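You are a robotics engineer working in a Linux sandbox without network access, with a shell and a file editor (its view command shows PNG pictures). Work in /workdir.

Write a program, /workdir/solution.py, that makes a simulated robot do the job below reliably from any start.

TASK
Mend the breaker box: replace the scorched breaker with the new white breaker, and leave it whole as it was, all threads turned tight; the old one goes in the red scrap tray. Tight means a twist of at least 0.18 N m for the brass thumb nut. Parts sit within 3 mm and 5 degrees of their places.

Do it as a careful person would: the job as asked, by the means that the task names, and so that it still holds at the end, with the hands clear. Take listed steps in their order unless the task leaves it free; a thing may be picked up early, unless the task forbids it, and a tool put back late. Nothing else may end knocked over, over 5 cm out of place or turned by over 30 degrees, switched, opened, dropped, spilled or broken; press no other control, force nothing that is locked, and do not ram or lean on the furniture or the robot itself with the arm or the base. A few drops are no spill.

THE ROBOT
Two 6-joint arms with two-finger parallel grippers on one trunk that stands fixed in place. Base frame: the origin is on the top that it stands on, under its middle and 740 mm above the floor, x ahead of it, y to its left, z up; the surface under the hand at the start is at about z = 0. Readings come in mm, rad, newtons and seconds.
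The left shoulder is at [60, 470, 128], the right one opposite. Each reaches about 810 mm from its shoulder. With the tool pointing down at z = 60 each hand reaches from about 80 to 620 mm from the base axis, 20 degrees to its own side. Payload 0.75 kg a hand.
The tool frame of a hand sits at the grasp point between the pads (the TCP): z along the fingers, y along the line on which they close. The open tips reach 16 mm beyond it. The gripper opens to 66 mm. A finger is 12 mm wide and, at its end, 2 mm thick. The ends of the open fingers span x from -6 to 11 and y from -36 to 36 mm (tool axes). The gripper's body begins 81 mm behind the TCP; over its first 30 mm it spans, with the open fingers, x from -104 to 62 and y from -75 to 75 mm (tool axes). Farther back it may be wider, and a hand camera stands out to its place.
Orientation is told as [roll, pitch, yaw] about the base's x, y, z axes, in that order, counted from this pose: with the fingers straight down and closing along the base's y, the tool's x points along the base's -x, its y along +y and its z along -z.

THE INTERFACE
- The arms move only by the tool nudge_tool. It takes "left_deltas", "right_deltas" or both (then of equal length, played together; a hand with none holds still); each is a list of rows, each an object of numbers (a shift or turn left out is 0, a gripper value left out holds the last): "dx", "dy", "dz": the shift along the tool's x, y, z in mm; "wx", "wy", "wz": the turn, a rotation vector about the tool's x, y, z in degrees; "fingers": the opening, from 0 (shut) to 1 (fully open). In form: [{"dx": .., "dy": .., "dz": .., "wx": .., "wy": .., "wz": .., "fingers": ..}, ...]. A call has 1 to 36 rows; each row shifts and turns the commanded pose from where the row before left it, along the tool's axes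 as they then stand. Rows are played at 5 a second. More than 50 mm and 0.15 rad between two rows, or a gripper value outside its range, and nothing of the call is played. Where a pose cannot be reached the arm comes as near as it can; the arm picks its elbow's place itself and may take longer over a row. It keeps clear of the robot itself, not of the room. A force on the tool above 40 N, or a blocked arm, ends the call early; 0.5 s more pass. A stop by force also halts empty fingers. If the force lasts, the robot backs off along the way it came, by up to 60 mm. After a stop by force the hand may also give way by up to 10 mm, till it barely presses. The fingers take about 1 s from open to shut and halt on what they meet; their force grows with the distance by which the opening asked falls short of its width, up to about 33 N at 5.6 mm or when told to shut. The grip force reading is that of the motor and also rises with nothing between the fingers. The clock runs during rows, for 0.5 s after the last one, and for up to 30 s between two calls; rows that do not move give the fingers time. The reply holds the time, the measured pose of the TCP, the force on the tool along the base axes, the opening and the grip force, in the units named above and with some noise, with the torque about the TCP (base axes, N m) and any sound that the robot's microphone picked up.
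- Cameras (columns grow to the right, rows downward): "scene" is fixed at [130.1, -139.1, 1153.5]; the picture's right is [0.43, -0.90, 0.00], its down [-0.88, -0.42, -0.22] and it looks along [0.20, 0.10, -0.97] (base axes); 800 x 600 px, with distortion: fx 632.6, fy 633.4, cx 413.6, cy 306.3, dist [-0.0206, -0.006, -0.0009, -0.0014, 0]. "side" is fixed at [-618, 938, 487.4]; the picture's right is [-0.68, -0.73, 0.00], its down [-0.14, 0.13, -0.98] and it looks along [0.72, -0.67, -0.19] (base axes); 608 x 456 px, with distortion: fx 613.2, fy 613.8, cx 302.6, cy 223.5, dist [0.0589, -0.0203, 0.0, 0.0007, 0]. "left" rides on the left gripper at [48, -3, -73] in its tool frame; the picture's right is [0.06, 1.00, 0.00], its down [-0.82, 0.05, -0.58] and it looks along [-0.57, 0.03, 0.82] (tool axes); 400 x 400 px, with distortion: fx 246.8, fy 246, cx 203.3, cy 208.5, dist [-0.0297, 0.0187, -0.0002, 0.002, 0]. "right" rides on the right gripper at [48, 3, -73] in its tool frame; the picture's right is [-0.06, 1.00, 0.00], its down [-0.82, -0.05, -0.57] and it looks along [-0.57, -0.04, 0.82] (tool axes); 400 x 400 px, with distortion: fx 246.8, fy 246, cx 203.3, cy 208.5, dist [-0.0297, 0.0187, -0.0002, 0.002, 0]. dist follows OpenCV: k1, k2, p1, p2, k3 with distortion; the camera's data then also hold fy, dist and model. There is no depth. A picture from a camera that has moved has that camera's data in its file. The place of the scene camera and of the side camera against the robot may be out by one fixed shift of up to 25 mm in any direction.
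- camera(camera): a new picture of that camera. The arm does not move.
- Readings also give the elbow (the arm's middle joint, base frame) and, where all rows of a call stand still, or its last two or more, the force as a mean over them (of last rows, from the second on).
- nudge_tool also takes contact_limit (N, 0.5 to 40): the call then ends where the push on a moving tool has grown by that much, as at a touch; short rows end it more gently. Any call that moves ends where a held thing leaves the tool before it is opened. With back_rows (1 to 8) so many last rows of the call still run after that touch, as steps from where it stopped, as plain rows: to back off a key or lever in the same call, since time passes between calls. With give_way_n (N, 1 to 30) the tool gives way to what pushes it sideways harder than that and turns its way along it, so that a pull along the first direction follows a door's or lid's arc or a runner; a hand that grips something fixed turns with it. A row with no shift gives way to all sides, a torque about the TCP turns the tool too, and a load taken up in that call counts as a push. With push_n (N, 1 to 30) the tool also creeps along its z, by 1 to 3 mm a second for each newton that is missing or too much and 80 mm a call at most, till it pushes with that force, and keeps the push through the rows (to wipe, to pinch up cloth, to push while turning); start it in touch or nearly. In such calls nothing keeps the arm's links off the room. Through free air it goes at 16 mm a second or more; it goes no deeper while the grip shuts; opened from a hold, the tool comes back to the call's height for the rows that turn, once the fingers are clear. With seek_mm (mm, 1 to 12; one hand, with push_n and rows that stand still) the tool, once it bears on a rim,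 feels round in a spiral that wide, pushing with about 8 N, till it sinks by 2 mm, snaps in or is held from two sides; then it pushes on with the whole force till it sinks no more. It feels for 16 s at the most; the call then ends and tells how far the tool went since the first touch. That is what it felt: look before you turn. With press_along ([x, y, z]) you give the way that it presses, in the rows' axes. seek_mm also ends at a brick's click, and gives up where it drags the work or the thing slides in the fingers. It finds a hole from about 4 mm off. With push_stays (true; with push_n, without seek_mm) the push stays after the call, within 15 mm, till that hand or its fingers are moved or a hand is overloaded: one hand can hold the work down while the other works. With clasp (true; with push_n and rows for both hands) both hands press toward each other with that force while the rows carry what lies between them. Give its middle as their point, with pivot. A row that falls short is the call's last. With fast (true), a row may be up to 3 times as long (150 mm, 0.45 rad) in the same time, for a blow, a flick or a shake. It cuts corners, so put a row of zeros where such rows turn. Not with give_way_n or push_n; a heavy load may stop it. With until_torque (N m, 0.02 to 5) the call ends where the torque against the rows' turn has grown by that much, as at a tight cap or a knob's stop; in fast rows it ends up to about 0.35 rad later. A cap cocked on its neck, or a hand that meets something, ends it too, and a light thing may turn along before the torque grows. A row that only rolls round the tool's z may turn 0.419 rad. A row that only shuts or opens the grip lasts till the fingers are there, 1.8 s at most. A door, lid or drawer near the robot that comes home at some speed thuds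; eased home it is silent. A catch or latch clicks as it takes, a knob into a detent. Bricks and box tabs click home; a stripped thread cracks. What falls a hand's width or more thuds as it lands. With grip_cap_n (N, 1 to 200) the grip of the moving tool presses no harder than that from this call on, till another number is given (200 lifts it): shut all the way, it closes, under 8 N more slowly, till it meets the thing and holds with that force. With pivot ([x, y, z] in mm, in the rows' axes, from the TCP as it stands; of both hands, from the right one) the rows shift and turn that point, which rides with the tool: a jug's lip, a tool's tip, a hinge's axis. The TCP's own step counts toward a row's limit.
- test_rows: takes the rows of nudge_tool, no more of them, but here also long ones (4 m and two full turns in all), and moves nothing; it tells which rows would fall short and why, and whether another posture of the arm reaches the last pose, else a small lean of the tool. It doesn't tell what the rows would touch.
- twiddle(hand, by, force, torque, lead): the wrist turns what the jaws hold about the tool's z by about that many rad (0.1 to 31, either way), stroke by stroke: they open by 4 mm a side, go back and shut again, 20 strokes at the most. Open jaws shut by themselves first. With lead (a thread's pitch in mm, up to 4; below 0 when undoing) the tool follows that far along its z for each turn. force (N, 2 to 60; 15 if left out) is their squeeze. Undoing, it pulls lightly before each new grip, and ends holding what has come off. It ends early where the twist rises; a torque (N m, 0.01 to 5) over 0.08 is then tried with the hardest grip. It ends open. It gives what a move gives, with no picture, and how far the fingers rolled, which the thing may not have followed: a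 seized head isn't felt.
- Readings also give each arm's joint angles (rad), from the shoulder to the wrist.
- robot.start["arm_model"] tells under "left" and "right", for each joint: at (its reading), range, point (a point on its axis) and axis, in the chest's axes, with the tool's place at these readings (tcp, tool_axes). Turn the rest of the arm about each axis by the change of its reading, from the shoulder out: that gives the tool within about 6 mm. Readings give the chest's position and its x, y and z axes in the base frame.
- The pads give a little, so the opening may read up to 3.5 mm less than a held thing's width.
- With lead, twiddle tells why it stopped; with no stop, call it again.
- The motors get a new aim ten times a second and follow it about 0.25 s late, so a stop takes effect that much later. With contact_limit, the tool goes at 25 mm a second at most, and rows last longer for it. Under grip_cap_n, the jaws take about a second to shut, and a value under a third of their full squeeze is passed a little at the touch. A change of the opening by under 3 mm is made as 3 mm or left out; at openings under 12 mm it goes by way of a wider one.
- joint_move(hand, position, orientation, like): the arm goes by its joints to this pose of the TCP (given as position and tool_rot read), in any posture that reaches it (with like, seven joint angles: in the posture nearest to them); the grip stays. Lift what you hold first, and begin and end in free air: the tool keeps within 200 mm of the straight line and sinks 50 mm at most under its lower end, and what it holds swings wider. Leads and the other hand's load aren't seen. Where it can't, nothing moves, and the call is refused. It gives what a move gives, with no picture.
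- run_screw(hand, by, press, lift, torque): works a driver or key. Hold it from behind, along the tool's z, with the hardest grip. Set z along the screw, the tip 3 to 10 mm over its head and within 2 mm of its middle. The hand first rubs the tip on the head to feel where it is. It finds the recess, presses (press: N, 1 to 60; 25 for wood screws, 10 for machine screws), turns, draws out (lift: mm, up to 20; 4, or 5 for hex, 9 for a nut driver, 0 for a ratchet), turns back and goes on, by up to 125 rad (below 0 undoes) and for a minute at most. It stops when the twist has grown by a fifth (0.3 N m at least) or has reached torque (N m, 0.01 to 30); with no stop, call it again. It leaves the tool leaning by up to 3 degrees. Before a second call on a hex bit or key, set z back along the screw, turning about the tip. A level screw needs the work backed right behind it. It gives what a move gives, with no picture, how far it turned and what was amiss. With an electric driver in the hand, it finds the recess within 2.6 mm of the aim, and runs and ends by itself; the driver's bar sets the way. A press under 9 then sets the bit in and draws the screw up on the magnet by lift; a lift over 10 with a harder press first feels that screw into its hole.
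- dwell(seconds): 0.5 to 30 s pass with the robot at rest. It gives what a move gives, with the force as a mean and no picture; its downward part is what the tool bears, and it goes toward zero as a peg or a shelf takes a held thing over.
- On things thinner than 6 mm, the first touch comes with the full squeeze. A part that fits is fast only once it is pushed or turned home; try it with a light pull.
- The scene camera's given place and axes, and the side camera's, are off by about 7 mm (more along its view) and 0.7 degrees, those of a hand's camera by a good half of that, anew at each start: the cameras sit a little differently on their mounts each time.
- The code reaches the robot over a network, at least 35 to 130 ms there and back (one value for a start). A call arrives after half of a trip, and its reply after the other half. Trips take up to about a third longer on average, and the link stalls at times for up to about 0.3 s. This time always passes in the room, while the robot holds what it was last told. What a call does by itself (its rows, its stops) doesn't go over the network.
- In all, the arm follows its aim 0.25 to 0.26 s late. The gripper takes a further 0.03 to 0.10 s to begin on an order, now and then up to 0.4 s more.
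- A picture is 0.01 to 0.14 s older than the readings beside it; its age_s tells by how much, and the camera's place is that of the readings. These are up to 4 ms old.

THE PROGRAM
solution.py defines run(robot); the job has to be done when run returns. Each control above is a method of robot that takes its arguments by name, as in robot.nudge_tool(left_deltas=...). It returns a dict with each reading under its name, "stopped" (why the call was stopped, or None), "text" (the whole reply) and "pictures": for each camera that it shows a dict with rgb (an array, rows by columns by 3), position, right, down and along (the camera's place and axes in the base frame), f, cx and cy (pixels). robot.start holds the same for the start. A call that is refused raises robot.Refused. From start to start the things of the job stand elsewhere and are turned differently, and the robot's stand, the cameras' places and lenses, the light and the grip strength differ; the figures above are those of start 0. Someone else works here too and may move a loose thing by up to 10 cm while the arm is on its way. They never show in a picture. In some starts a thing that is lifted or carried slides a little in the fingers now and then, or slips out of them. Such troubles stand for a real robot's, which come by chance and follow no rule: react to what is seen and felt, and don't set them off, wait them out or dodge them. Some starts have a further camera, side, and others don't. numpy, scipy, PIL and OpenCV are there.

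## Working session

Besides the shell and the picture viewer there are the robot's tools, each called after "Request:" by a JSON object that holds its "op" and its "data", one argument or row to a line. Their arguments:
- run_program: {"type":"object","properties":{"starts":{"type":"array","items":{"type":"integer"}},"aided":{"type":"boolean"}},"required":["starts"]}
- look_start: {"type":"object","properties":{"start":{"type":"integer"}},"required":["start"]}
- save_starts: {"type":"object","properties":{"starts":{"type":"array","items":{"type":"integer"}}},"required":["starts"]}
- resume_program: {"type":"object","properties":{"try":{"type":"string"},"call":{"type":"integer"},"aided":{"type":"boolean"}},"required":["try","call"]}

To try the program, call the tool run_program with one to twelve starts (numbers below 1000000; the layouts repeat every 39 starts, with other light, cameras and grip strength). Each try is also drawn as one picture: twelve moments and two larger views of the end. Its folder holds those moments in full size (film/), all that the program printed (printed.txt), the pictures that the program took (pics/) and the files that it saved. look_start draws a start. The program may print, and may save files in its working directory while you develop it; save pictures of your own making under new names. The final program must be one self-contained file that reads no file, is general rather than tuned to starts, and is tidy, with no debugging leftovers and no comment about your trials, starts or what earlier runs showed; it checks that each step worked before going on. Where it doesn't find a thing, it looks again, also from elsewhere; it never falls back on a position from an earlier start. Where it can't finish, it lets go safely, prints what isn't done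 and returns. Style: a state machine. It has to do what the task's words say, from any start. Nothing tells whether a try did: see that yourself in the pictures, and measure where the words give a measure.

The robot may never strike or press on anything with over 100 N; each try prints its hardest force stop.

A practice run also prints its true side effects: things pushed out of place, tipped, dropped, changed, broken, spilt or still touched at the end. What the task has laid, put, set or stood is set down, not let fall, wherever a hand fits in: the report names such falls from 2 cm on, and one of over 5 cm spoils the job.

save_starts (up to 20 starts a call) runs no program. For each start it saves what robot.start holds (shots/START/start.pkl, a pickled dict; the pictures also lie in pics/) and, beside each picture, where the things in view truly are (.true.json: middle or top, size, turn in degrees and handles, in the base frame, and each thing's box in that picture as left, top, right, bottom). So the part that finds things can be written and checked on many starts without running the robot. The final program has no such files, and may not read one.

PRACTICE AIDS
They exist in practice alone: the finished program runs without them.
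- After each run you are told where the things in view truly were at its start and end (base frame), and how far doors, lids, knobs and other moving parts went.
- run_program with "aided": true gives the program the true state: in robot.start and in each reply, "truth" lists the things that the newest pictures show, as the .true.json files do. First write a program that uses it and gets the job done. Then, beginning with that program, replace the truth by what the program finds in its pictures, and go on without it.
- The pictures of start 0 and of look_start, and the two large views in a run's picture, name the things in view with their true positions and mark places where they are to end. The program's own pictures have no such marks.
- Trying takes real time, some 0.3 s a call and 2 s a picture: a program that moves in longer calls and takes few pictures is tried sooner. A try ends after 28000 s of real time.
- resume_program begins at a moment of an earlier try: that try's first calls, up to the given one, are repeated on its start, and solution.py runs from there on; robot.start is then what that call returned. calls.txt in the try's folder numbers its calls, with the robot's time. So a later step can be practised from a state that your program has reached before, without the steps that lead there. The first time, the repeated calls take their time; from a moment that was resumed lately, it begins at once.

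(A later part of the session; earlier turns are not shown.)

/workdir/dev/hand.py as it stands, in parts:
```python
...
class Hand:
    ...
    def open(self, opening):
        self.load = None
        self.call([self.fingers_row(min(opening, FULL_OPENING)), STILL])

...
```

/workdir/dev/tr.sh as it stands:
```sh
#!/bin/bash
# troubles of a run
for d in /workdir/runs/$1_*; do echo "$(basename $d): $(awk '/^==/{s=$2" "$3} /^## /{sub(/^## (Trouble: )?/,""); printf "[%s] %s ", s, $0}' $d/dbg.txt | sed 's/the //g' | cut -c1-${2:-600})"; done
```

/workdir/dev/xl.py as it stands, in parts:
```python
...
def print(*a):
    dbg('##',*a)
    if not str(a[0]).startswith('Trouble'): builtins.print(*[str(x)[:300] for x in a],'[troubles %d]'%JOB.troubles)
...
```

Request:
{"op": "run_program", "data": {
  "starts": [2,9,11,12,38,17,18,19,20,21,22,23],
  "aided": true
}}

```text
start 2: the program ran to its end; ended at 1204 s after 924 calls; force stops 0; side effects: none; picture: runs/022_start2/film.png
truly, at the start (base frame, mm): grey breaker cover middle [318.0, -45.0, 67.0], turned -90.0 degrees; grey main switch middle [318.0, -9.0, 57.0], turned -90.0 degrees; new white breaker middle [360.0, -208.0, 49.0], turned -170.0 degrees; cream lighting breaker middle [318.0, -81.0, 57.0], turned -90.0 degrees; orange busbar middle [349.0, -45.0, 70.0], turned -90.0 degrees; brass thumb nut middle [318.0, 36.0, 81.0], turned -90.0 degrees; brass thumb nut middle [318.0, -126.0, 81.0], turned -90.0 degrees; scorched breaker middle [318.0, -45.0, 57.0], turned -90.0 degrees; red scrap tray inside top [428.0, -365.0, 16.0], turned -90.0 degrees; wooden breaker case middle [318.0, -45.0, 51.0], turned -90.0 degrees; teal kit board middle [358.0, -45.0, 19.0], turned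 -90.0 degrees; red scrap tray middle [428.0, -365.0, 30.0], turned -90.0 degrees; fuse board leaflet middle [636.0, 120.0, 133.0], turned -90.0 degrees; breaker box leaflet middle [636.0, -320.0, 133.0], turned -90.0 degrees
truly, at the end (base frame, mm): grey breaker cover middle [318.0, -44.0, 67.0], turned -90.0 degrees; grey main switch middle [317.0, -9.0, 57.0], turned -90.0 degrees; new white breaker middle [317.0, -45.0, 57.0], turned -90.0 degrees; cream lighting breaker middle [317.0, -81.0, 57.0], turned -90.0 degrees; orange busbar middle [348.0, -45.0, 70.0], turned -89.0 degrees; brass thumb nut middle [317.0, 36.0, 81.0], turned -23.0 degrees; brass thumb nut middle [317.0, -126.0, 81.0], turned -28.0 degrees; scorched breaker middle [429.0, -363.0, 53.0], turned -89.0 degrees; red scrap tray inside top [428.0, -365.0, 16.0], turned -90.0 degrees; green t-shirt middle [277.0, 507.0, 29.0], its own corners (two of the hem, then the upper outer ends) [[191.0, 506.0, 6.0], [275.0, 474.0, 18.0], [254.0, 606.0, 5.0], [261.0, 433.0, 5.0]], the middle of its top edge [343.0, 594.0, 7.0], 19% lying open; blue wash tub middle [404.0, 510.0, 25.0], turned -90.0 degrees; red scrap tray middle [428.0, -365.0, 30.0], turned -90.0 degrees; breaker box leaflet middle [636.0, -320.0, 133.0], turned -90.0 degrees
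The breaker box is mended. [troubles 2]

start 9: the program ran to its end; ended at 1448 s after 619 calls; force stops 0; side effects: none; picture: runs/022_start9/film.png
truly, at the start (base frame, mm): grey breaker cover middle [318.0, -45.0, 67.0], turned -90.0 degrees; grey main switch middle [318.0, -9.0, 57.0], turned -90.0 degrees; new white breaker middle [343.0, -245.0, 49.0], turned 81.0 degrees; cream lighting breaker middle [318.0, -81.0, 57.0], turned -90.0 degrees; orange busbar middle [349.0, -45.0, 70.0], turned -90.0 degrees; brass thumb nut middle [318.0, 36.0, 81.0], turned -90.0 degrees; brass thumb nut middle [318.0, -126.0, 81.0], turned -90.0 degrees; scorched breaker middle [318.0, -45.0, 57.0], turned -90.0 degrees; red scrap tray inside top [428.0, -365.0, 16.0], turned -90.0 degrees; blue wash tub middle [404.0, 510.0, 25.0], turned -90.0 degrees; grey t-shirt middle [496.0, 507.0, 29.0], its own corners (two of the hem, then the upper outer ends) [[411.0, 506.0, 6.0], [494.0, 474.0, 18.0], [474.0, 607.0, 5.0], [481.0, 433.0, 5.0]], the middle of its top edge [563.0, 594.0, 7.0], 19% lying open; green t-shirt middle [276.0, 507.0, 29.0], its own corners (two of the hem, then the upper outer ends) [[191.0, 506.0, 6.0], [274.0, 474.0, 18.0], [254.0, 607.0, 5.0], [261.0, 433.0, 5.0]], the middle of its top edge [343.0, 594.0, 7.0], 19% lying open; red scrap tray middle [428.0, -365.0, 30.0], turned -90.0 degrees; wooden breaker case middle [318.0, -45.0, 51.0], turned -90.0 degrees; breaker box leaflet middle [636.0, -320.0, 133.0], turned -90.0 degrees; teal kit board middle [358.0, -45.0, 19.0], turned -90.0 degrees
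truly, at the end (base frame, mm): grey breaker cover middle [100.0, -201.0, 24.0], turned -89.0 degrees; grey main switch middle [318.0, -9.0, 57.0], turned -90.0 degrees; new white breaker middle [318.0, -45.0, 57.0], turned -90.0 degrees; cream lighting breaker middle [318.0, -81.0, 57.0], turned -90.0 degrees; orange busbar middle [349.0, -45.0, 70.0], turned -89.0 degrees; brass thumb nut middle [322.0, 103.0, 20.0], turned 25.0 degrees; brass thumb nut middle [324.0, -193.0, 20.0], turned 2.0 degrees; scorched breaker middle [430.0, -365.0, 53.0], turned -90.0 degrees; green t-shirt middle [276.0, 507.0, 29.0], its own corners (two of the hem, then the upper outer ends) [[191.0, 506.0, 6.0], [274.0, 474.0, 18.0], [254.0, 607.0, 5.0], [261.0, 433.0, 5.0]], the middle of its top edge [343.0, 594.0, 7.0], 19% lying open; red scrap tray middle [428.0, -365.0, 30.0], turned -90.0 degrees; blue wash tub middle [404.0, 510.0, 25.0], turned -90.0 degrees; grey t-shirt middle [496.0, 507.0, 29.0], its own corners (two of the hem, then the upper outer ends) [[411.0, 506.0, 6.0], [494.0, 474.0, 18.0], [474.0, 607.0, 5.0], [481.0, 433.0, 5.0]], the middle of its top edge [563.0, 594.0, 7.0], 19% lying open; breaker box leaflet middle [636.0, -320.0, 133.0], turned -90.0 degrees
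truly, parts that move: 6 A stock carton lid turns from 0 (shut) to 170 (open) degrees: -0 at the start, -0 to -0 on the way, -0 at the end
Not done: the left thumb nut, the right thumb nut, the cover. [troubles 24]

start 11: the program ran to its end; ended at 1305 s after 931 calls; force stops 0; side effects: none; picture: runs/022_start11/film.png
truly, at the start (base frame, mm): grey breaker cover middle [318.0, -45.0, 67.0], turned -90.0 degrees; grey main switch middle [318.0, -9.0, 57.0], turned -90.0 degrees; new white breaker middle [371.0, -235.0, 49.0], turned 12.0 degrees; cream lighting breaker middle [318.0, -81.0, 57.0], turned -90.0 degrees; orange busbar middle [349.0, -45.0, 70.0], turned -90.0 degrees; brass thumb nut middle [318.0, 36.0, 81.0], turned -90.0 degrees; brass thumb nut middle [318.0, -126.0, 81.0], turned -90.0 degrees; scorched breaker middle [318.0, -45.0, 57.0], turned -90.0 degrees; red scrap tray inside top [428.0, -365.0, 16.0], turned -90.0 degrees; grey t-shirt middle [496.0, 507.0, 29.0], its own corners (two of the hem, then the upper outer ends) [[411.0, 506.0, 6.0], [494.0, 474.0, 18.0], [474.0, 607.0, 5.0], [481.0, 433.0, 5.0]], the middle of its top edge [563.0, 594.0, 7.0], 19% lying open; red scrap tray middle [428.0, -365.0, 30.0], turned -90.0 degrees; blue wash tub middle [404.0, 510.0, 25.0], turned -90.0 degrees; green t-shirt middle [276.0, 507.0, 29.0], its own corners (two of the hem, then the upper outer ends) [[191.0, 506.0, 6.0], [274.0, 474.0, 18.0], [254.0, 607.0, 5.0], [261.0, 433.0, 5.0]], the middle of its top edge [343.0, 594.0, 7.0], 19% lying open; breaker box leaflet middle [636.0, -320.0, 133.0], turned -90.0 degrees; wooden breaker case middle [318.0, -45.0, 51.0], turned -90.0 degrees; teal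 kit board middle [358.0, -45.0, 19.0], turned -90.0 degrees
truly, at the end (base frame, mm): grey breaker cover middle [319.0, -43.0, 67.0], turned -90.0 degrees; grey main switch middle [318.0, -8.0, 57.0], turned -90.0 degrees; new white breaker middle [318.0, -44.0, 57.0], turned -90.0 degrees; cream lighting breaker middle [318.0, -80.0, 57.0], turned -90.0 degrees; orange busbar middle [349.0, -44.0, 70.0], turned -90.0 degrees; brass thumb nut middle [318.0, 37.0, 81.0], turned -24.0 degrees; brass thumb nut middle [318.0, -125.0, 81.0], turned -26.0 degrees; scorched breaker middle [430.0, -366.0, 53.0], turned -90.0 degrees; red scrap tray inside top [429.0, -365.0, 16.0], turned -90.0 degrees; green t-shirt middle [276.0, 507.0, 29.0], its own corners (two of the hem, then the upper outer ends) [[191.0, 506.0, 6.0], [274.0, 474.0, 18.0], [254.0, 607.0, 5.0], [261.0, 433.0, 5.0]], the middle of its top edge [343.0, 594.0, 7.0], 19% lying open; red scrap tray middle [429.0, -365.0, 30.0], turned -90.0 degrees; blue wash tub middle [404.0, 510.0, 25.0], turned -90.0 degrees; grey t-shirt middle [496.0, 507.0, 29.0], its own corners (two of the hem, then the upper outer ends) [[411.0, 506.0, 6.0], [494.0, 474.0, 18.0], [474.0, 607.0, 5.0], [481.0, 433.0, 5.0]], the middle of its top edge [563.0, 594.0, 7.0], 19% lying open; breaker box leaflet middle [636.0, -320.0, 133.0], turned -90.0 degrees; stock carton middle [100.0, -770.0, 440.0], turned -180.0 degrees; 6 A stock carton lid middle [100.0, -763.0, 472.0], turned to -0.0 degrees (shut 0.0, open 170.0)
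truly, parts that move: 6 A stock carton lid turns from 0 (shut) to 170 (open) degrees: -0 at the start, -0 to -0 on the way, -0 at the end
The breaker box is mended. [troubles 2]

start 12: the program ran to its end; ended at 1242 s after 868 calls; force stops 0; side effects: none; picture: runs/022_start12/film.png
truly, at the start (base frame, mm): grey breaker cover middle [318.0, -45.0, 67.0], turned -90.0 degrees; grey main switch middle [318.0, -9.0, 57.0], turned -90.0 degrees; new white breaker middle [464.0, -173.0, 49.0], turned -26.0 degrees; cream lighting breaker middle [318.0, -81.0, 57.0], turned -90.0 degrees; orange busbar middle [349.0, -45.0, 70.0], turned -90.0 degrees; brass thumb nut middle [318.0, 36.0, 81.0], turned -90.0 degrees; brass thumb nut middle [318.0, -126.0, 81.0], turned -90.0 degrees; scorched breaker middle [318.0, -45.0, 57.0], turned -90.0 degrees; wooden breaker case middle [318.0, -45.0, 51.0], turned -90.0 degrees; teal kit board middle [358.0, -45.0, 19.0], turned -90.0 degrees; fuse board leaflet middle [636.0, 120.0, 133.0], turned -90.0 degrees; red scrap tray middle [428.0, -365.0, 30.0], turned -90.0 degrees; breaker box leaflet middle [636.0, -320.0, 133.0], turned -90.0 degrees
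truly, at the end (base frame, mm): grey breaker cover middle [318.0, -44.0, 67.0], turned -90.0 degrees; grey main switch middle [318.0, -9.0, 57.0], turned -90.0 degrees; new white breaker middle [318.0, -45.0, 57.0], turned -90.0 degrees; cream lighting breaker middle [318.0, -81.0, 57.0], turned -90.0 degrees; orange busbar middle [349.0, -44.0, 70.0], turned -89.0 degrees; brass thumb nut middle [318.0, 36.0, 81.0], turned -8.0 degrees; brass thumb nut middle [318.0, -126.0, 81.0], turned -36.0 degrees; scorched breaker middle [428.0, -366.0, 53.0], turned -91.0 degrees; red scrap tray inside top [428.0, -365.0, 16.0], turned -90.0 degrees; green t-shirt middle [277.0, 507.0, 29.0], its own corners (two of the hem, then the upper outer ends) [[191.0, 506.0, 6.0], [275.0, 474.0, 18.0], [254.0, 606.0, 5.0], [261.0, 433.0, 5.0]], the middle of its top edge [343.0, 594.0, 7.0], 19% lying open; red scrap tray middle [428.0, -365.0, 30.0], turned -90.0 degrees; blue wash tub middle [404.0, 510.0, 25.0], turned -90.0 degrees; grey t-shirt middle [497.0, 507.0, 29.0], its own corners (two of the hem, then the upper outer ends) [[411.0, 506.0, 6.0], [495.0, 474.0, 18.0], [474.0, 606.0, 5.0], [481.0, 433.0, 5.0]], the middle of its top edge [563.0, 594.0, 7.0], 19% lying open; breaker box leaflet middle [636.0, -320.0, 133.0], turned -90.0 degrees; stock carton middle [100.0, -770.0, 440.0], turned -180.0 degrees; 6 A stock carton lid middle [100.0, -763.0, 472.0], turned to -0.0 degrees (shut 0.0, open 170.0)
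truly, parts that move: 6 A stock carton lid turns from 0 (shut) to 170 (open) degrees: -0 at the start, -0 to -0 on the way, -0 at the end
The breaker box is mended. [troubles 1]

start 38: the program ran to its end; ended at 1161 s after 838 calls; force stops 0; side effects: none; picture: runs/022_start38/film.png
truly, at the start (base frame, mm): grey breaker cover middle [318.0, -45.0, 67.0], turned -90.0 degrees; grey main switch middle [318.0, -9.0, 57.0], turned -90.0 degrees; new white breaker middle [476.0, -200.0, 49.0], turned 28.0 degrees; cream lighting breaker middle [318.0, -81.0, 57.0], turned -90.0 degrees; orange busbar middle [349.0, -45.0, 70.0], turned -90.0 degrees; brass thumb nut middle [318.0, 36.0, 81.0], turned -90.0 degrees; brass thumb nut middle [318.0, -126.0, 81.0], turned -90.0 degrees; scorched breaker middle [318.0, -45.0, 57.0], turned -90.0 degrees; red scrap tray inside top [428.0, -365.0, 16.0], turned -90.0 degrees; wooden breaker case middle [318.0, -45.0, 51.0], turned -90.0 degrees; teal kit board middle [358.0, -45.0, 19.0], turned -90.0 degrees; red scrap tray middle [428.0, -365.0, 30.0], turned -90.0 degrees; breaker box leaflet middle [636.0, -320.0, 133.0], turned -90.0 degrees; fuse board leaflet middle [636.0, 120.0, 133.0], turned -90.0 degrees
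truly, at the end (base frame, mm): grey breaker cover middle [318.0, -44.0, 67.0], turned -90.0 degrees; grey main switch middle [318.0, -9.0, 57.0], turned -90.0 degrees; new white breaker middle [318.0, -45.0, 57.0], turned -90.0 degrees; cream lighting breaker middle [318.0, -81.0, 57.0], turned -90.0 degrees; orange busbar middle [349.0, -45.0, 70.0], turned -90.0 degrees; brass thumb nut middle [318.0, 36.0, 81.0], turned -9.0 degrees; brass thumb nut middle [318.0, -126.0, 81.0], turned -63.0 degrees; scorched breaker middle [431.0, -365.0, 53.0], turned -90.0 degrees; red scrap tray inside top [428.0, -365.0, 16.0], turned -90.0 degrees; red scrap tray middle [428.0, -365.0, 30.0], turned -90.0 degrees; stock carton middle [100.0, -770.0, 440.0], turned -180.0 degrees; breaker box leaflet middle [636.0, -320.0, 133.0], turned -90.0 degrees
The breaker box is mended. [troubles 0]

start 17: the program ran to its end; ended at 1731 s after 935 calls; force stops 0; side effects: none; picture: runs/022_start17/film.png
truly, at the start (base frame, mm): grey breaker cover middle [318.0, -45.0, 67.0], turned -90.0 degrees; grey main switch middle [318.0, -9.0, 57.0], turned -90.0 degrees; new white breaker middle [465.0, -121.0, 49.0], turned -110.0 degrees; cream lighting breaker middle [318.0, -81.0, 57.0], turned -90.0 degrees; orange busbar middle [349.0, -45.0, 70.0], turned -90.0 degrees; brass thumb nut middle [318.0, 36.0, 81.0], turned -90.0 degrees; brass thumb nut middle [318.0, -126.0, 81.0], turned -90.0 degrees; scorched breaker middle [318.0, -45.0, 57.0], turned -90.0 degrees; red scrap tray inside top [374.0, -293.0, 16.0], turned -10.0 degrees; wooden breaker case middle [318.0, -45.0, 51.0], turned -90.0 degrees; teal kit board middle [358.0,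 -45.0, 19.0], turned -90.0 degrees; red scrap tray middle [374.0, -293.0, 30.0], turned -10.0 degrees; breaker box leaflet middle [636.0, -320.0, 133.0], turned -90.0 degrees; fuse board leaflet middle [636.0, 120.0, 133.0], turned -90.0 degrees
truly, at the end (base frame, mm): grey breaker cover middle [319.0, -44.0, 67.0], turned -90.0 degrees; grey main switch middle [318.0, -8.0, 57.0], turned -90.0 degrees; new white breaker middle [318.0, -45.0, 57.0], turned -90.0 degrees; cream lighting breaker middle [318.0, -81.0, 57.0], turned -90.0 degrees; orange busbar middle [349.0, -45.0, 70.0], turned -90.0 degrees; brass thumb nut middle [323.0, 106.0, 20.0], turned -42.0 degrees; brass thumb nut middle [318.0, -199.0, 22.0], turned 37.0 degrees; scorched breaker middle [370.0, -291.0, 53.0], turned -90.0 degrees; red scrap tray inside top [374.0, -293.0, 16.0], turned -10.0 degrees; blue wash tub middle [404.0, 510.0, 25.0], turned -90.0 degrees; red scrap tray middle [374.0, -293.0, 30.0], turned -10.0 degrees; grey t-shirt middle [496.0, 507.0, 29.0], its own corners (two of the hem, then the upper outer ends) [[411.0, 506.0, 6.0], [494.0, 474.0, 18.0], [474.0, 607.0, 5.0], [481.0, 433.0, 5.0]], the middle of its top edge [563.0, 594.0, 7.0], 19% lying open; stock carton middle [100.0, -770.0, 440.0], turned -180.0 degrees; breaker box leaflet middle [636.0, -320.0, 133.0], turned -90.0 degrees; 6 A stock carton lid middle [100.0, -763.0, 472.0], turned to -0.0 degrees (shut 0.0, open 170.0)
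truly, parts that move: 6 A stock carton lid turns from 0 (shut) to 170 (open) degrees: -0 at the start, -0 to -0 on the way, -0 at the end
Not done: the left thumb nut, the right thumb nut. [troubles 24]

start 18: the program ran to its end; ended at 1176 s after 815 calls; force stops 0; side effects: none; picture: runs/022_start18/film.png
truly, at the start (base frame, mm): grey breaker cover middle [318.0, -45.0, 67.0], turned -90.0 degrees; grey main switch middle [318.0, -9.0, 57.0], turned -90.0 degrees; new white breaker middle [446.0, -188.0, 49.0], turned 108.0 degrees; cream lighting breaker middle [318.0, -81.0, 57.0], turned -90.0 degrees; orange busbar middle [349.0, -45.0, 70.0], turned -90.0 degrees; brass thumb nut middle [318.0, 36.0, 81.0], turned -90.0 degrees; brass thumb nut middle [318.0, -126.0, 81.0], turned -90.0 degrees; scorched breaker middle [318.0, -45.0, 57.0], turned -90.0 degrees; red scrap tray inside top [428.0, -365.0, 16.0], turned -90.0 degrees; wooden breaker case middle [318.0, -45.0, 51.0], turned -90.0 degrees; teal kit board middle [358.0, -45.0, 19.0], turned -90.0 degrees; red scrap tray middle [428.0, -365.0, 30.0], turned -90.0 degrees; fuse board leaflet middle [636.0, 120.0, 133.0], turned -90.0 degrees; breaker box leaflet middle [636.0, -320.0, 133.0], turned -90.0 degrees
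truly, at the end (base frame, mm): grey breaker cover middle [318.0, -43.0, 67.0], turned -90.0 degrees; grey main switch middle [317.0, -7.0, 57.0], turned -90.0 degrees; new white breaker middle [317.0, -43.0, 57.0], turned -90.0 degrees; cream lighting breaker middle [318.0, -79.0, 57.0], turned -90.0 degrees; orange busbar middle [349.0, -43.0, 70.0], turned -90.0 degrees; brass thumb nut middle [317.0, 38.0, 81.0], turned -18.0 degrees; brass thumb nut middle [318.0, -124.0, 81.0], turned -41.0 degrees; scorched breaker middle [429.0, -364.0, 53.0], turned -90.0 degrees; red scrap tray inside top [428.0, -364.0, 16.0], turned -90.0 degrees; blue wash tub middle [404.0, 510.0, 25.0], turned -90.0 degrees; red scrap tray middle [428.0, -364.0, 30.0], turned -90.0 degrees; breaker box leaflet middle [636.0, -320.0, 133.0], turned -90.0 degrees
The breaker box is mended. [troubles 0]

start 19: the program ran to its end; ended at 1163 s after 867 calls; force stops 0; side effects: none; picture: runs/022_start19/film.png
truly, at the start (base frame, mm): grey breaker cover middle [318.0, -45.0, 67.0], turned -90.0 degrees; grey main switch middle [318.0, -9.0, 57.0], turned -90.0 degrees; new white breaker middle [294.0, -241.0, 49.0], turned 152.0 degrees; cream lighting breaker middle [318.0, -81.0, 57.0], turned -90.0 degrees; orange busbar middle [349.0, -45.0, 70.0], turned -90.0 degrees; brass thumb nut middle [318.0, 36.0, 81.0], turned -90.0 degrees; brass thumb nut middle [318.0, -126.0, 81.0], turned -90.0 degrees; scorched breaker middle [318.0, -45.0, 57.0], turned -90.0 degrees; red scrap tray inside top [428.0, -365.0, 16.0], turned -90.0 degrees; grey t-shirt middle [497.0, 507.0, 29.0], its own corners (two of the hem, then the upper outer ends) [[411.0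, 506.0, 6.0], [495.0, 474.0, 18.0], [474.0, 606.0, 5.0], [481.0, 433.0, 5.0]], the middle of its top edge [563.0, 594.0, 7.0], 19% lying open; blue wash tub middle [404.0, 510.0, 25.0], turned -90.0 degrees; green t-shirt middle [277.0, 507.0, 29.0], its own corners (two of the hem, then the upper outer ends) [[191.0, 506.0, 6.0], [275.0, 474.0, 18.0], [254.0, 606.0, 5.0], [261.0, 433.0, 5.0]], the middle of its top edge [343.0, 594.0, 7.0], 19% lying open; red scrap tray middle [428.0, -365.0, 30.0], turned -90.0 degrees; wooden breaker case middle [318.0, -45.0, 51.0], turned -90.0 degrees; teal kit board middle [358.0, -45.0, 19.0], turned -90.0 degrees; breaker box leaflet middle [636.0, -320.0, 133.0], turned -90.0 degrees
truly, at the end (base frame, mm): grey breaker cover middle [319.0, -44.0, 67.0], turned -90.0 degrees; grey main switch middle [319.0, -8.0, 57.0], turned -90.0 degrees; new white breaker middle [319.0, -44.0, 57.0], turned -89.0 degrees; cream lighting breaker middle [319.0, -80.0, 57.0], turned -90.0 degrees; orange busbar middle [350.0, -44.0, 70.0], turned -89.0 degrees; brass thumb nut middle [318.0, 37.0, 81.0], turned -47.0 degrees; brass thumb nut middle [319.0, -125.0, 81.0], turned -47.0 degrees; scorched breaker middle [429.0, -365.0, 53.0], turned -90.0 degrees; red scrap tray inside top [428.0, -365.0, 16.0], turned -90.0 degrees; green t-shirt middle [277.0, 507.0, 29.0], its own corners (two of the hem, then the upper outer ends) [[191.0, 506.0, 6.0], [275.0, 474.0, 18.0], [254.0, 606.0, 5.0], [261.0, 433.0, 5.0]], the middle of its top edge [343.0, 594.0, 7.0], 19% lying open; red scrap tray middle [428.0, -365.0, 30.0], turned -90.0 degrees; blue wash tub middle [404.0, 510.0, 25.0], turned -90.0 degrees; grey t-shirt middle [497.0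, 507.0, 29.0], its own corners (two of the hem, then the upper outer ends) [[411.0, 506.0, 6.0], [495.0, 474.0, 18.0], [474.0, 606.0, 5.0], [481.0, 433.0, 5.0]], the middle of its top edge [563.0, 594.0, 7.0], 19% lying open; breaker box leaflet middle [636.0, -320.0, 133.0], turned -90.0 degrees; stock carton middle [100.0, -770.0, 440.0], turned -180.0 degrees
The breaker box is mended. [troubles 0]

start 20: the program ran to its end; ended at 1679 s after 1179 calls; force stops 0; side effects: none; picture: runs/022_start20/film.png
truly, at the start (base frame, mm): grey breaker cover middle [318.0, -45.0, 67.0], turned -90.0 degrees; grey main switch middle [318.0, -9.0, 57.0], turned -90.0 degrees; new white breaker middle [241.0, -190.0, 49.0], turned -71.0 degrees; cream lighting breaker middle [318.0, -81.0, 57.0], turned -90.0 degrees; orange busbar middle [349.0, -45.0, 70.0], turned -90.0 degrees; brass thumb nut middle [318.0, 36.0, 81.0], turned -90.0 degrees; brass thumb nut middle [318.0, -126.0, 81.0], turned -90.0 degrees; scorched breaker middle [318.0, -45.0, 57.0], turned -90.0 degrees; red scrap tray inside top [428.0, -365.0, 16.0], turned -90.0 degrees; wooden breaker case middle [318.0, -45.0, 51.0], turned -90.0 degrees; teal kit board middle [358.0, -45.0, 19.0], turned -90.0 degrees; red scrap tray middle [428.0, -365.0, 30.0], turned -90.0 degrees; breaker box leaflet middle [636.0, -320.0, 133.0], turned -90.0 degrees; fuse board leaflet middle [636.0, 120.0, 133.0], turned -90.0 degrees
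truly, at the end (base frame, mm): grey breaker cover middle [318.0, -42.0, 67.0], turned -90.0 degrees; grey main switch middle [318.0, -7.0, 57.0], turned -90.0 degrees; new white breaker middle [318.0, -43.0, 57.0], turned -90.0 degrees; cream lighting breaker middle [317.0, -78.0, 57.0], turned -90.0 degrees; orange busbar middle [365.0, -42.0, 34.0], turned -90.0 degrees; brass thumb nut middle [318.0, 38.0, 81.0], turned -51.0 degrees; brass thumb nut middle [318.0, -124.0, 81.0], turned -4.0 degrees; scorched breaker middle [433.0, -364.0, 53.0], turned -90.0 degrees; red scrap tray inside top [429.0, -364.0, 16.0], turned -90.0 degrees; blue wash tub middle [404.0, 510.0, 25.0], turned -90.0 degrees; red scrap tray middle [429.0, -364.0, 30.0], turned -90.0 degrees; stock carton middle [100.0, -770.0, 440.0], turned -180.0 degrees; breaker box leaflet middle [636.0, -320.0, 133.0], turned -90.0 degrees
The breaker box is mended. [troubles 7]

start 21: the program ran to its end; ended at 1181 s after 864 calls; force stops 0; side effects: none; picture: runs/022_start21/film.png
truly, at the start (base frame, mm): grey breaker cover middle [318.0, -45.0, 67.0], turned -90.0 degrees; grey main switch middle [318.0, -9.0, 57.0], turned -90.0 degrees; new white breaker middle [467.0, -87.0, 49.0], turned 113.0 degrees; cream lighting breaker middle [318.0, -81.0, 57.0], turned -90.0 degrees; orange busbar middle [349.0, -45.0, 70.0], turned -90.0 degrees; brass thumb nut middle [318.0, 36.0, 81.0], turned -90.0 degrees; brass thumb nut middle [318.0, -126.0, 81.0], turned -90.0 degrees; scorched breaker middle [318.0, -45.0, 57.0], turned -90.0 degrees; red scrap tray inside top [428.0, -365.0, 16.0], turned -90.0 degrees; wooden breaker case middle [318.0, -45.0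, 51.0], turned -90.0 degrees; red scrap tray middle [428.0, -365.0, 30.0], turned -90.0 degrees; teal kit board middle [358.0, -45.0, 19.0], turned -90.0 degrees; breaker box leaflet middle [636.0, -320.0, 133.0], turned -90.0 degrees; fuse board leaflet middle [636.0, 120.0, 133.0], turned -90.0 degrees
truly, at the end (base frame, mm): grey breaker cover middle [318.0, -43.0, 67.0], turned -90.0 degrees; grey main switch middle [318.0, -8.0, 57.0], turned -90.0 degrees; new white breaker middle [318.0, -44.0, 57.0], turned -90.0 degrees; cream lighting breaker middle [318.0, -80.0, 57.0], turned -90.0 degrees; orange busbar middle [349.0, -44.0, 70.0], turned -90.0 degrees; brass thumb nut middle [318.0, 37.0, 81.0], turned -98.0 degrees; brass thumb nut middle [318.0, -125.0, 81.0], turned -17.0 degrees; scorched breaker middle [432.0, -365.0, 53.0], turned -90.0 degrees; red scrap tray inside top [428.0, -365.0, 16.0], turned -90.0 degrees; green t-shirt middle [277.0, 507.0, 29.0], its own corners (two of the hem, then the upper outer ends) [[191.0, 506.0, 6.0], [275.0, 474.0, 18.0], [254.0, 606.0, 5.0], [261.0, 433.0, 5.0]], the middle of its top edge [343.0, 594.0, 7.0], 19% lying open; blue wash tub middle [404.0, 510.0, 25.0], turned -90.0 degrees; red scrap tray middle [428.0, -365.0, 30.0], turned -90.0 degrees; grey t-shirt middle [497.0, 507.0, 29.0], its own corners (two of the hem, then the upper outer ends) [[411.0, 506.0, 6.0], [495.0, 474.0, 18.0], [474.0, 606.0, 5.0], [481.0, 433.0, 5.0]], the middle of its top edge [563.0, 594.0, 7.0], 19% lying open; breaker box leaflet middle [636.0, -320.0, 133.0], turned -90.0 degrees; stock carton middle [100.0, -770.0, 440.0], turned -180.0 degrees
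The breaker box is mended. [troubles 1]

start 22: the program ran to its end; ended at 1551 s after 1086 calls; force stops 0; side effects: none; picture: runs/022_start22/film.png
truly, at the start (base frame, mm): grey breaker cover middle [318.0, -45.0, 67.0], turned -90.0 degrees; grey main switch middle [318.0, -9.0, 57.0], turned -90.0 degrees; new white breaker middle [302.0, -210.0, 49.0], turned -51.0 degrees; cream lighting breaker middle [318.0, -81.0, 57.0], turned -90.0 degrees; orange busbar middle [349.0, -45.0, 70.0], turned -90.0 degrees; brass thumb nut middle [318.0, 36.0, 81.0], turned -90.0 degrees; brass thumb nut middle [318.0, -126.0, 81.0], turned -90.0 degrees; scorched breaker middle [318.0, -45.0, 57.0], turned -90.0 degrees; red scrap tray inside top [428.0, -365.0, 16.0], turned -90.0 degrees; wooden breaker case middle [318.0, -45.0, 51.0], turned -90.0 degrees; teal kit board middle [358.0, -45.0, 19.0], turned -90.0 degrees; red scrap tray middle [428.0, -365.0, 30.0], turned -90.0 degrees; breaker box leaflet middle [636.0, -320.0, 133.0], turned -90.0 degrees; fuse board leaflet middle [636.0, 120.0, 133.0], turned -90.0 degrees
truly, at the end (base frame, mm): grey breaker cover middle [317.0, -41.0, 67.0], turned -91.0 degrees; grey main switch middle [317.0, -5.0, 57.0], turned -91.0 degrees; new white breaker middle [317.0, -42.0, 57.0], turned -90.0 degrees; cream lighting breaker middle [317.0, -78.0, 57.0], turned -91.0 degrees; orange busbar middle [348.0, -42.0, 70.0], turned -90.0 degrees; brass thumb nut middle [317.0, 39.0, 81.0], turned -30.0 degrees; brass thumb nut middle [316.0, -123.0, 81.0], turned 26.0 degrees; scorched breaker middle [428.0, -362.0, 53.0], turned -91.0 degrees; red scrap tray inside top [426.0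, -361.0, 16.0], turned -90.0 degrees; green t-shirt middle [277.0, 507.0, 29.0], its own corners (two of the hem, then the upper outer ends) [[191.0, 506.0, 6.0], [275.0, 474.0, 18.0], [254.0, 606.0, 5.0], [261.0, 433.0, 5.0]], the middle of its top edge [343.0, 594.0, 7.0], 19% lying open; blue wash tub middle [404.0, 510.0, 25.0], turned -90.0 degrees; red scrap tray middle [426.0, -361.0, 30.0], turned -90.0 degrees; grey t-shirt middle [497.0, 507.0, 29.0], its own corners (two of the hem, then the upper outer ends) [[411.0, 506.0, 6.0], [495.0, 474.0, 18.0], [474.0, 606.0, 5.0], [481.0, 433.0, 5.0]], the middle of its top edge [563.0, 594.0, 7.0], 19% lying open; stock carton middle [100.0, -770.0, 440.0], turned -180.0 degrees; breaker box leaflet middle [636.0, -320.0, 133.0], turned -90.0 degrees
The breaker box is mended. [troubles 5]

start 23: the program ran to its end; ended at 1230 s after 844 calls; force stops 0; side effects: none; picture: runs/022_start23/film.png
truly, at the start (base frame, mm): grey breaker cover middle [318.0, -45.0, 67.0], turned -90.0 degrees; grey main switch middle [318.0, -9.0, 57.0], turned -90.0 degrees; new white breaker middle [293.0, -206.0, 49.0], turned -32.0 degrees; cream lighting breaker middle [318.0, -81.0, 57.0], turned -90.0 degrees; orange busbar middle [349.0, -45.0, 70.0], turned -90.0 degrees; brass thumb nut middle [318.0, 36.0, 81.0], turned -90.0 degrees; brass thumb nut middle [318.0, -126.0, 81.0], turned -90.0 degrees; scorched breaker middle [318.0, -45.0, 57.0], turned -90.0 degrees; red scrap tray inside top [428.0, -365.0, 16.0], turned -90.0 degrees; wooden breaker case middle [318.0, -45.0, 51.0], turned -90.0 degrees; teal kit board middle [358.0, -45.0, 19.0], turned -90.0 degrees; red scrap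 tray middle [428.0, -365.0, 30.0], turned -90.0 degrees; fuse board leaflet middle [636.0, 120.0, 133.0], turned -90.0 degrees; breaker box leaflet middle [636.0, -320.0, 133.0], turned -90.0 degrees
truly, at the end (base frame, mm): grey breaker cover middle [318.0, -44.0, 67.0], turned -90.0 degrees; grey main switch middle [317.0, -9.0, 57.0], turned -90.0 degrees; new white breaker middle [318.0, -45.0, 57.0], turned -90.0 degrees; cream lighting breaker middle [318.0, -81.0, 57.0], turned -90.0 degrees; orange busbar middle [349.0, -44.0, 70.0], turned -89.0 degrees; brass thumb nut middle [317.0, 36.0, 81.0], turned -29.0 degrees; brass thumb nut middle [318.0, -126.0, 81.0], turned -25.0 degrees; scorched breaker middle [428.0, -366.0, 53.0], turned -91.0 degrees; red scrap tray inside top [428.0, -365.0, 16.0], turned -90.0 degrees; green t-shirt middle [277.0, 507.0, 29.0], its own corners (two of the hem, then the upper outer ends) [[191.0, 506.0, 6.0], [275.0, 474.0, 18.0], [254.0, 606.0, 5.0], [261.0, 433.0, 5.0]], the middle of its top edge [343.0, 594.0, 7.0], 19% lying open; red scrap tray middle [428.0, -365.0, 30.0], turned -90.0 degrees; blue wash tub middle [404.0, 510.0, 25.0], turned -90.0 degrees; grey t-shirt middle [497.0, 507.0, 29.0], its own corners (two of the hem, then the upper outer ends) [[411.0, 506.0, 6.0], [495.0, 474.0, 18.0], [474.0, 606.0, 5.0], [481.0, 433.0, 5.0]], the middle of its top edge [563.0, 594.0, 7.0], 19% lying open; breaker box leaflet middle [636.0, -320.0, 133.0], turned -90.0 degrees; stock carton middle [100.0, -770.0, 440.0], turned -180.0 degrees; 6 A stock carton lid middle [100.0, -763.0, 472.0], turned to -0.0 degrees (shut 0.0, open 170.0)
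truly, parts that move: 6 A stock carton lid turns from 0 (shut) to 170 (open) degrees: -0 at the start, -0 to -0 on the way, -0 at the end
The breaker box is mended. [troubles 0]
```

```bash
cd /workdir; dev/tr.sh 022 420; python3 - <<'E'
import pickle,glob
for d in sorted(glob.glob('/workdir/runs/022_*')):
    log=pickle.load(open(d+'/log.pkl','rb'))
    print(d[-7:],' '.join('%d:%s%s'%(i,l['rep']['heard'],'@%d'%l['kw']['push_n'] if 'push_n' in l['kw'] else '') for i,l in enumerate(log) if l['rep'].get('heard')))
E
```

```text
022_start11: [insert:busbar 361] busbar does not go into its place. [insert:cover 463] right hand was stopped: stopped in row 5 (right hand): held thing left tool; commanded pose is now measured one. [report: 931] The breaker box is mended. 
022_start12: [insert:busbar 376] busbar does not go into its place. [report: 868] The breaker box is mended. 
022_start17: [insert:cover 439] right hand was stopped: stopped in row 6 (right hand): held thing left tool; commanded pose is now measured one. [insert:right 542] right hand was stopped: stopped in row 5 (right hand): held thing left tool; commanded pose is now measured one. [search:right 545] right thumb nut was not found. [search:right 594] right thumb nut was not found. [search:right 644] right thumb nut was not found. [searc
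022_start18: [report: 815] The breaker box is mended. 
022_start19: [report: 867] The breaker box is mended. 
022_start2: [press_home:cover 446] cover does not go home. [press_home:cover 481] cover does not go home. [report: 924] The breaker box is mended. 
022_start20: [press_home:busbar 392] busbar does not go home. [press_home:busbar 425] busbar does not go home. [press_home:busbar 471] busbar does not go home. [insert:cover 614] cover does not go into its place. [insert:cover 648] cover does not go into its place. [press_home:cover 729] cover does not go home. [screw_down:right 827] hand has come off right thumb nut. [report: 1179] The breaker box is mended. 
022_start21: [take:left 666] left thumb nut is not where it was. [report: 864] The breaker box is mended. 
022_start22: [press_home:cover 520] cover is not home. [insert:cover 543] cover does not go into its place. [insert:left 867] left hand was stopped: stopped in row 5 (left hand): held thing left tool; commanded pose is now measured one. [take:left 876] left thumb nut cannot be gripped as it lies. [screw_down:left 969] hand has come off left thumb nut. [report: 1086] The breaker box is mended. 
022_start23: [report: 844] The breaker box is mended. 
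022_start38: [report: 838] The breaker box is mended. 
022_start9: [insert:cover 433] cover does not go into its place. [insert:cover 469] cover does not go into its place. [insert:cover 516] cover does not go into its place. [press_home:cover 587] cover does not go home. [park:cover 591] right hand cannot reach its goal. [park:cover 595] there is no room for cover. [park:cover 596] there is no room for cover. [park:cover 597] there is no room for cover. [park:cover 598] there is no
start11 242:pop 272:pop 342:snap@23 441:snap@23
start12 235:pop 265:pop 352:snap@23 445:snap@23
start17 244:pop 276:pop 361:pop 362:snap 365:snap@23 419:snap@23 420:pop@1 421:snap
start18 233:pop 261:pop 338:snap@23 399:snap@23
start19 229:pop 257:pop 358:pop 359:snap 377:snap@16 430:snap@23 431:pop@1 432:snap
_start2 224:pop 251:pop 350:pop, snap@23 351:snap@1 406:pop, snap@23 407:snap@1
start20 238:pop 270:pop 346:pop, snap@23 347:snap@1 519:pop@6 524:snap@30
start21 238:pop 268:pop 368:snap@23 417:snap@23
start22 240:pop 269:pop 375:pop 377:snap 380:snap@16 468:snap, pop@23 471:snap
start23 231:pop 262:pop 347:snap@23 405:snap@23
start38 224:pop 253:pop 363:snap@23 407:snap@23
_start9 242:pop 280:pop 356:snap, pop@16 357:snap@1 412:snap@23
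```

```bash
cd /workdir; ls; ls dev dev/old; wc -l dev/*.py; cat dev/bx.sh; cat dev/tr.sh; cat dev/sh.sh
```

```text
__pycache__
dev
pics
runs
shots
solution.py
start0
tmp
dev:
bx.sh
dv.py
geom.py
hand.py
head.py
job.py
lg.py
mont.py
old
parts.py
sh.sh
sub.py
tr.sh
vis.py
xl.py

dev/old:
ba.py
dv.py
e1.py
e2.py
e3.py
e4.py
e5.py
fing.py
geom.py
hand.py
hand_020.py
hand_021.py
harness.py
head.py
job.py
job0.py
job_020.py
job_021.py
kin0.py
lg.py
lib0.py
mont.py
parts.py
parts_020.py
parts_021.py
pm.py
rec.py
vis.py
vis_020.py
vis_021.py
xl.py
xl_021.py
    59 dev/dv.py
   103 dev/geom.py
   374 dev/hand.py
    16 dev/head.py
   622 dev/job.py
    10 dev/lg.py
    13 dev/mont.py
   314 dev/parts.py
    13 dev/sub.py
   365 dev/vis.py
   111 dev/xl.py
  2000 total
#!/bin/bash
# dev build:  [X=extra.py] bx.sh [run state[#k] [then]]
cd /workdir; (cat dev/head.py dev/geom.py; echo; echo; cat dev/vis.py; echo; echo; cat dev/hand.py; echo; echo; cat dev/parts.py; echo; echo; cat dev/job.py dev/xl.py; python3 - $1 $2 $3 <<'Q'
import sys,pickle,base64
a=sys.argv[1:]
if a:
    nm,_,k=a[1].partition('#')
    m=[m for m in pickle.load(open('runs/%s/marks.pkl'%a[0],'rb')) if m[0]==nm][int(k or 0)]
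    print('RESUME=%r'%base64.b64encode(pickle.dumps((m[0].split(':')[0],)+m[1:]))); print('THEN=%r'%(a[2] if len(a)>2 else None)); print('resume',a[0],'call',m[1],file=sys.stderr)
else: print('RESUME=None')
Q
[ -n "$X" ] && cat $X) > solution.py; python3 -m py_compile solution.py
#!/bin/bash
# troubles of a run
for d in /workdir/runs/$1_*; do echo "$(basename $d): $(awk '/^==/{s=$2" "$3} /^## /{sub(/^## (Trouble: )?/,""); printf "[%s] %s ", s, $0}' $d/dbg.txt | sed 's/the //g' | cut -c1-${2:-600})"; done
#!/bin/bash
# show dbg between call numbers:  sh.sh run from to
awk -v a=$2 -v b=$3 '/^==/{n=$3} n>=a && n<=b' /workdir/runs/$1/dbg.txt | sed -E 's/ shift .*//; s/ [0-9.]+s$//; s/ +/ /g; s/\[ /[/g' | cut -c1-${4:-170}
```

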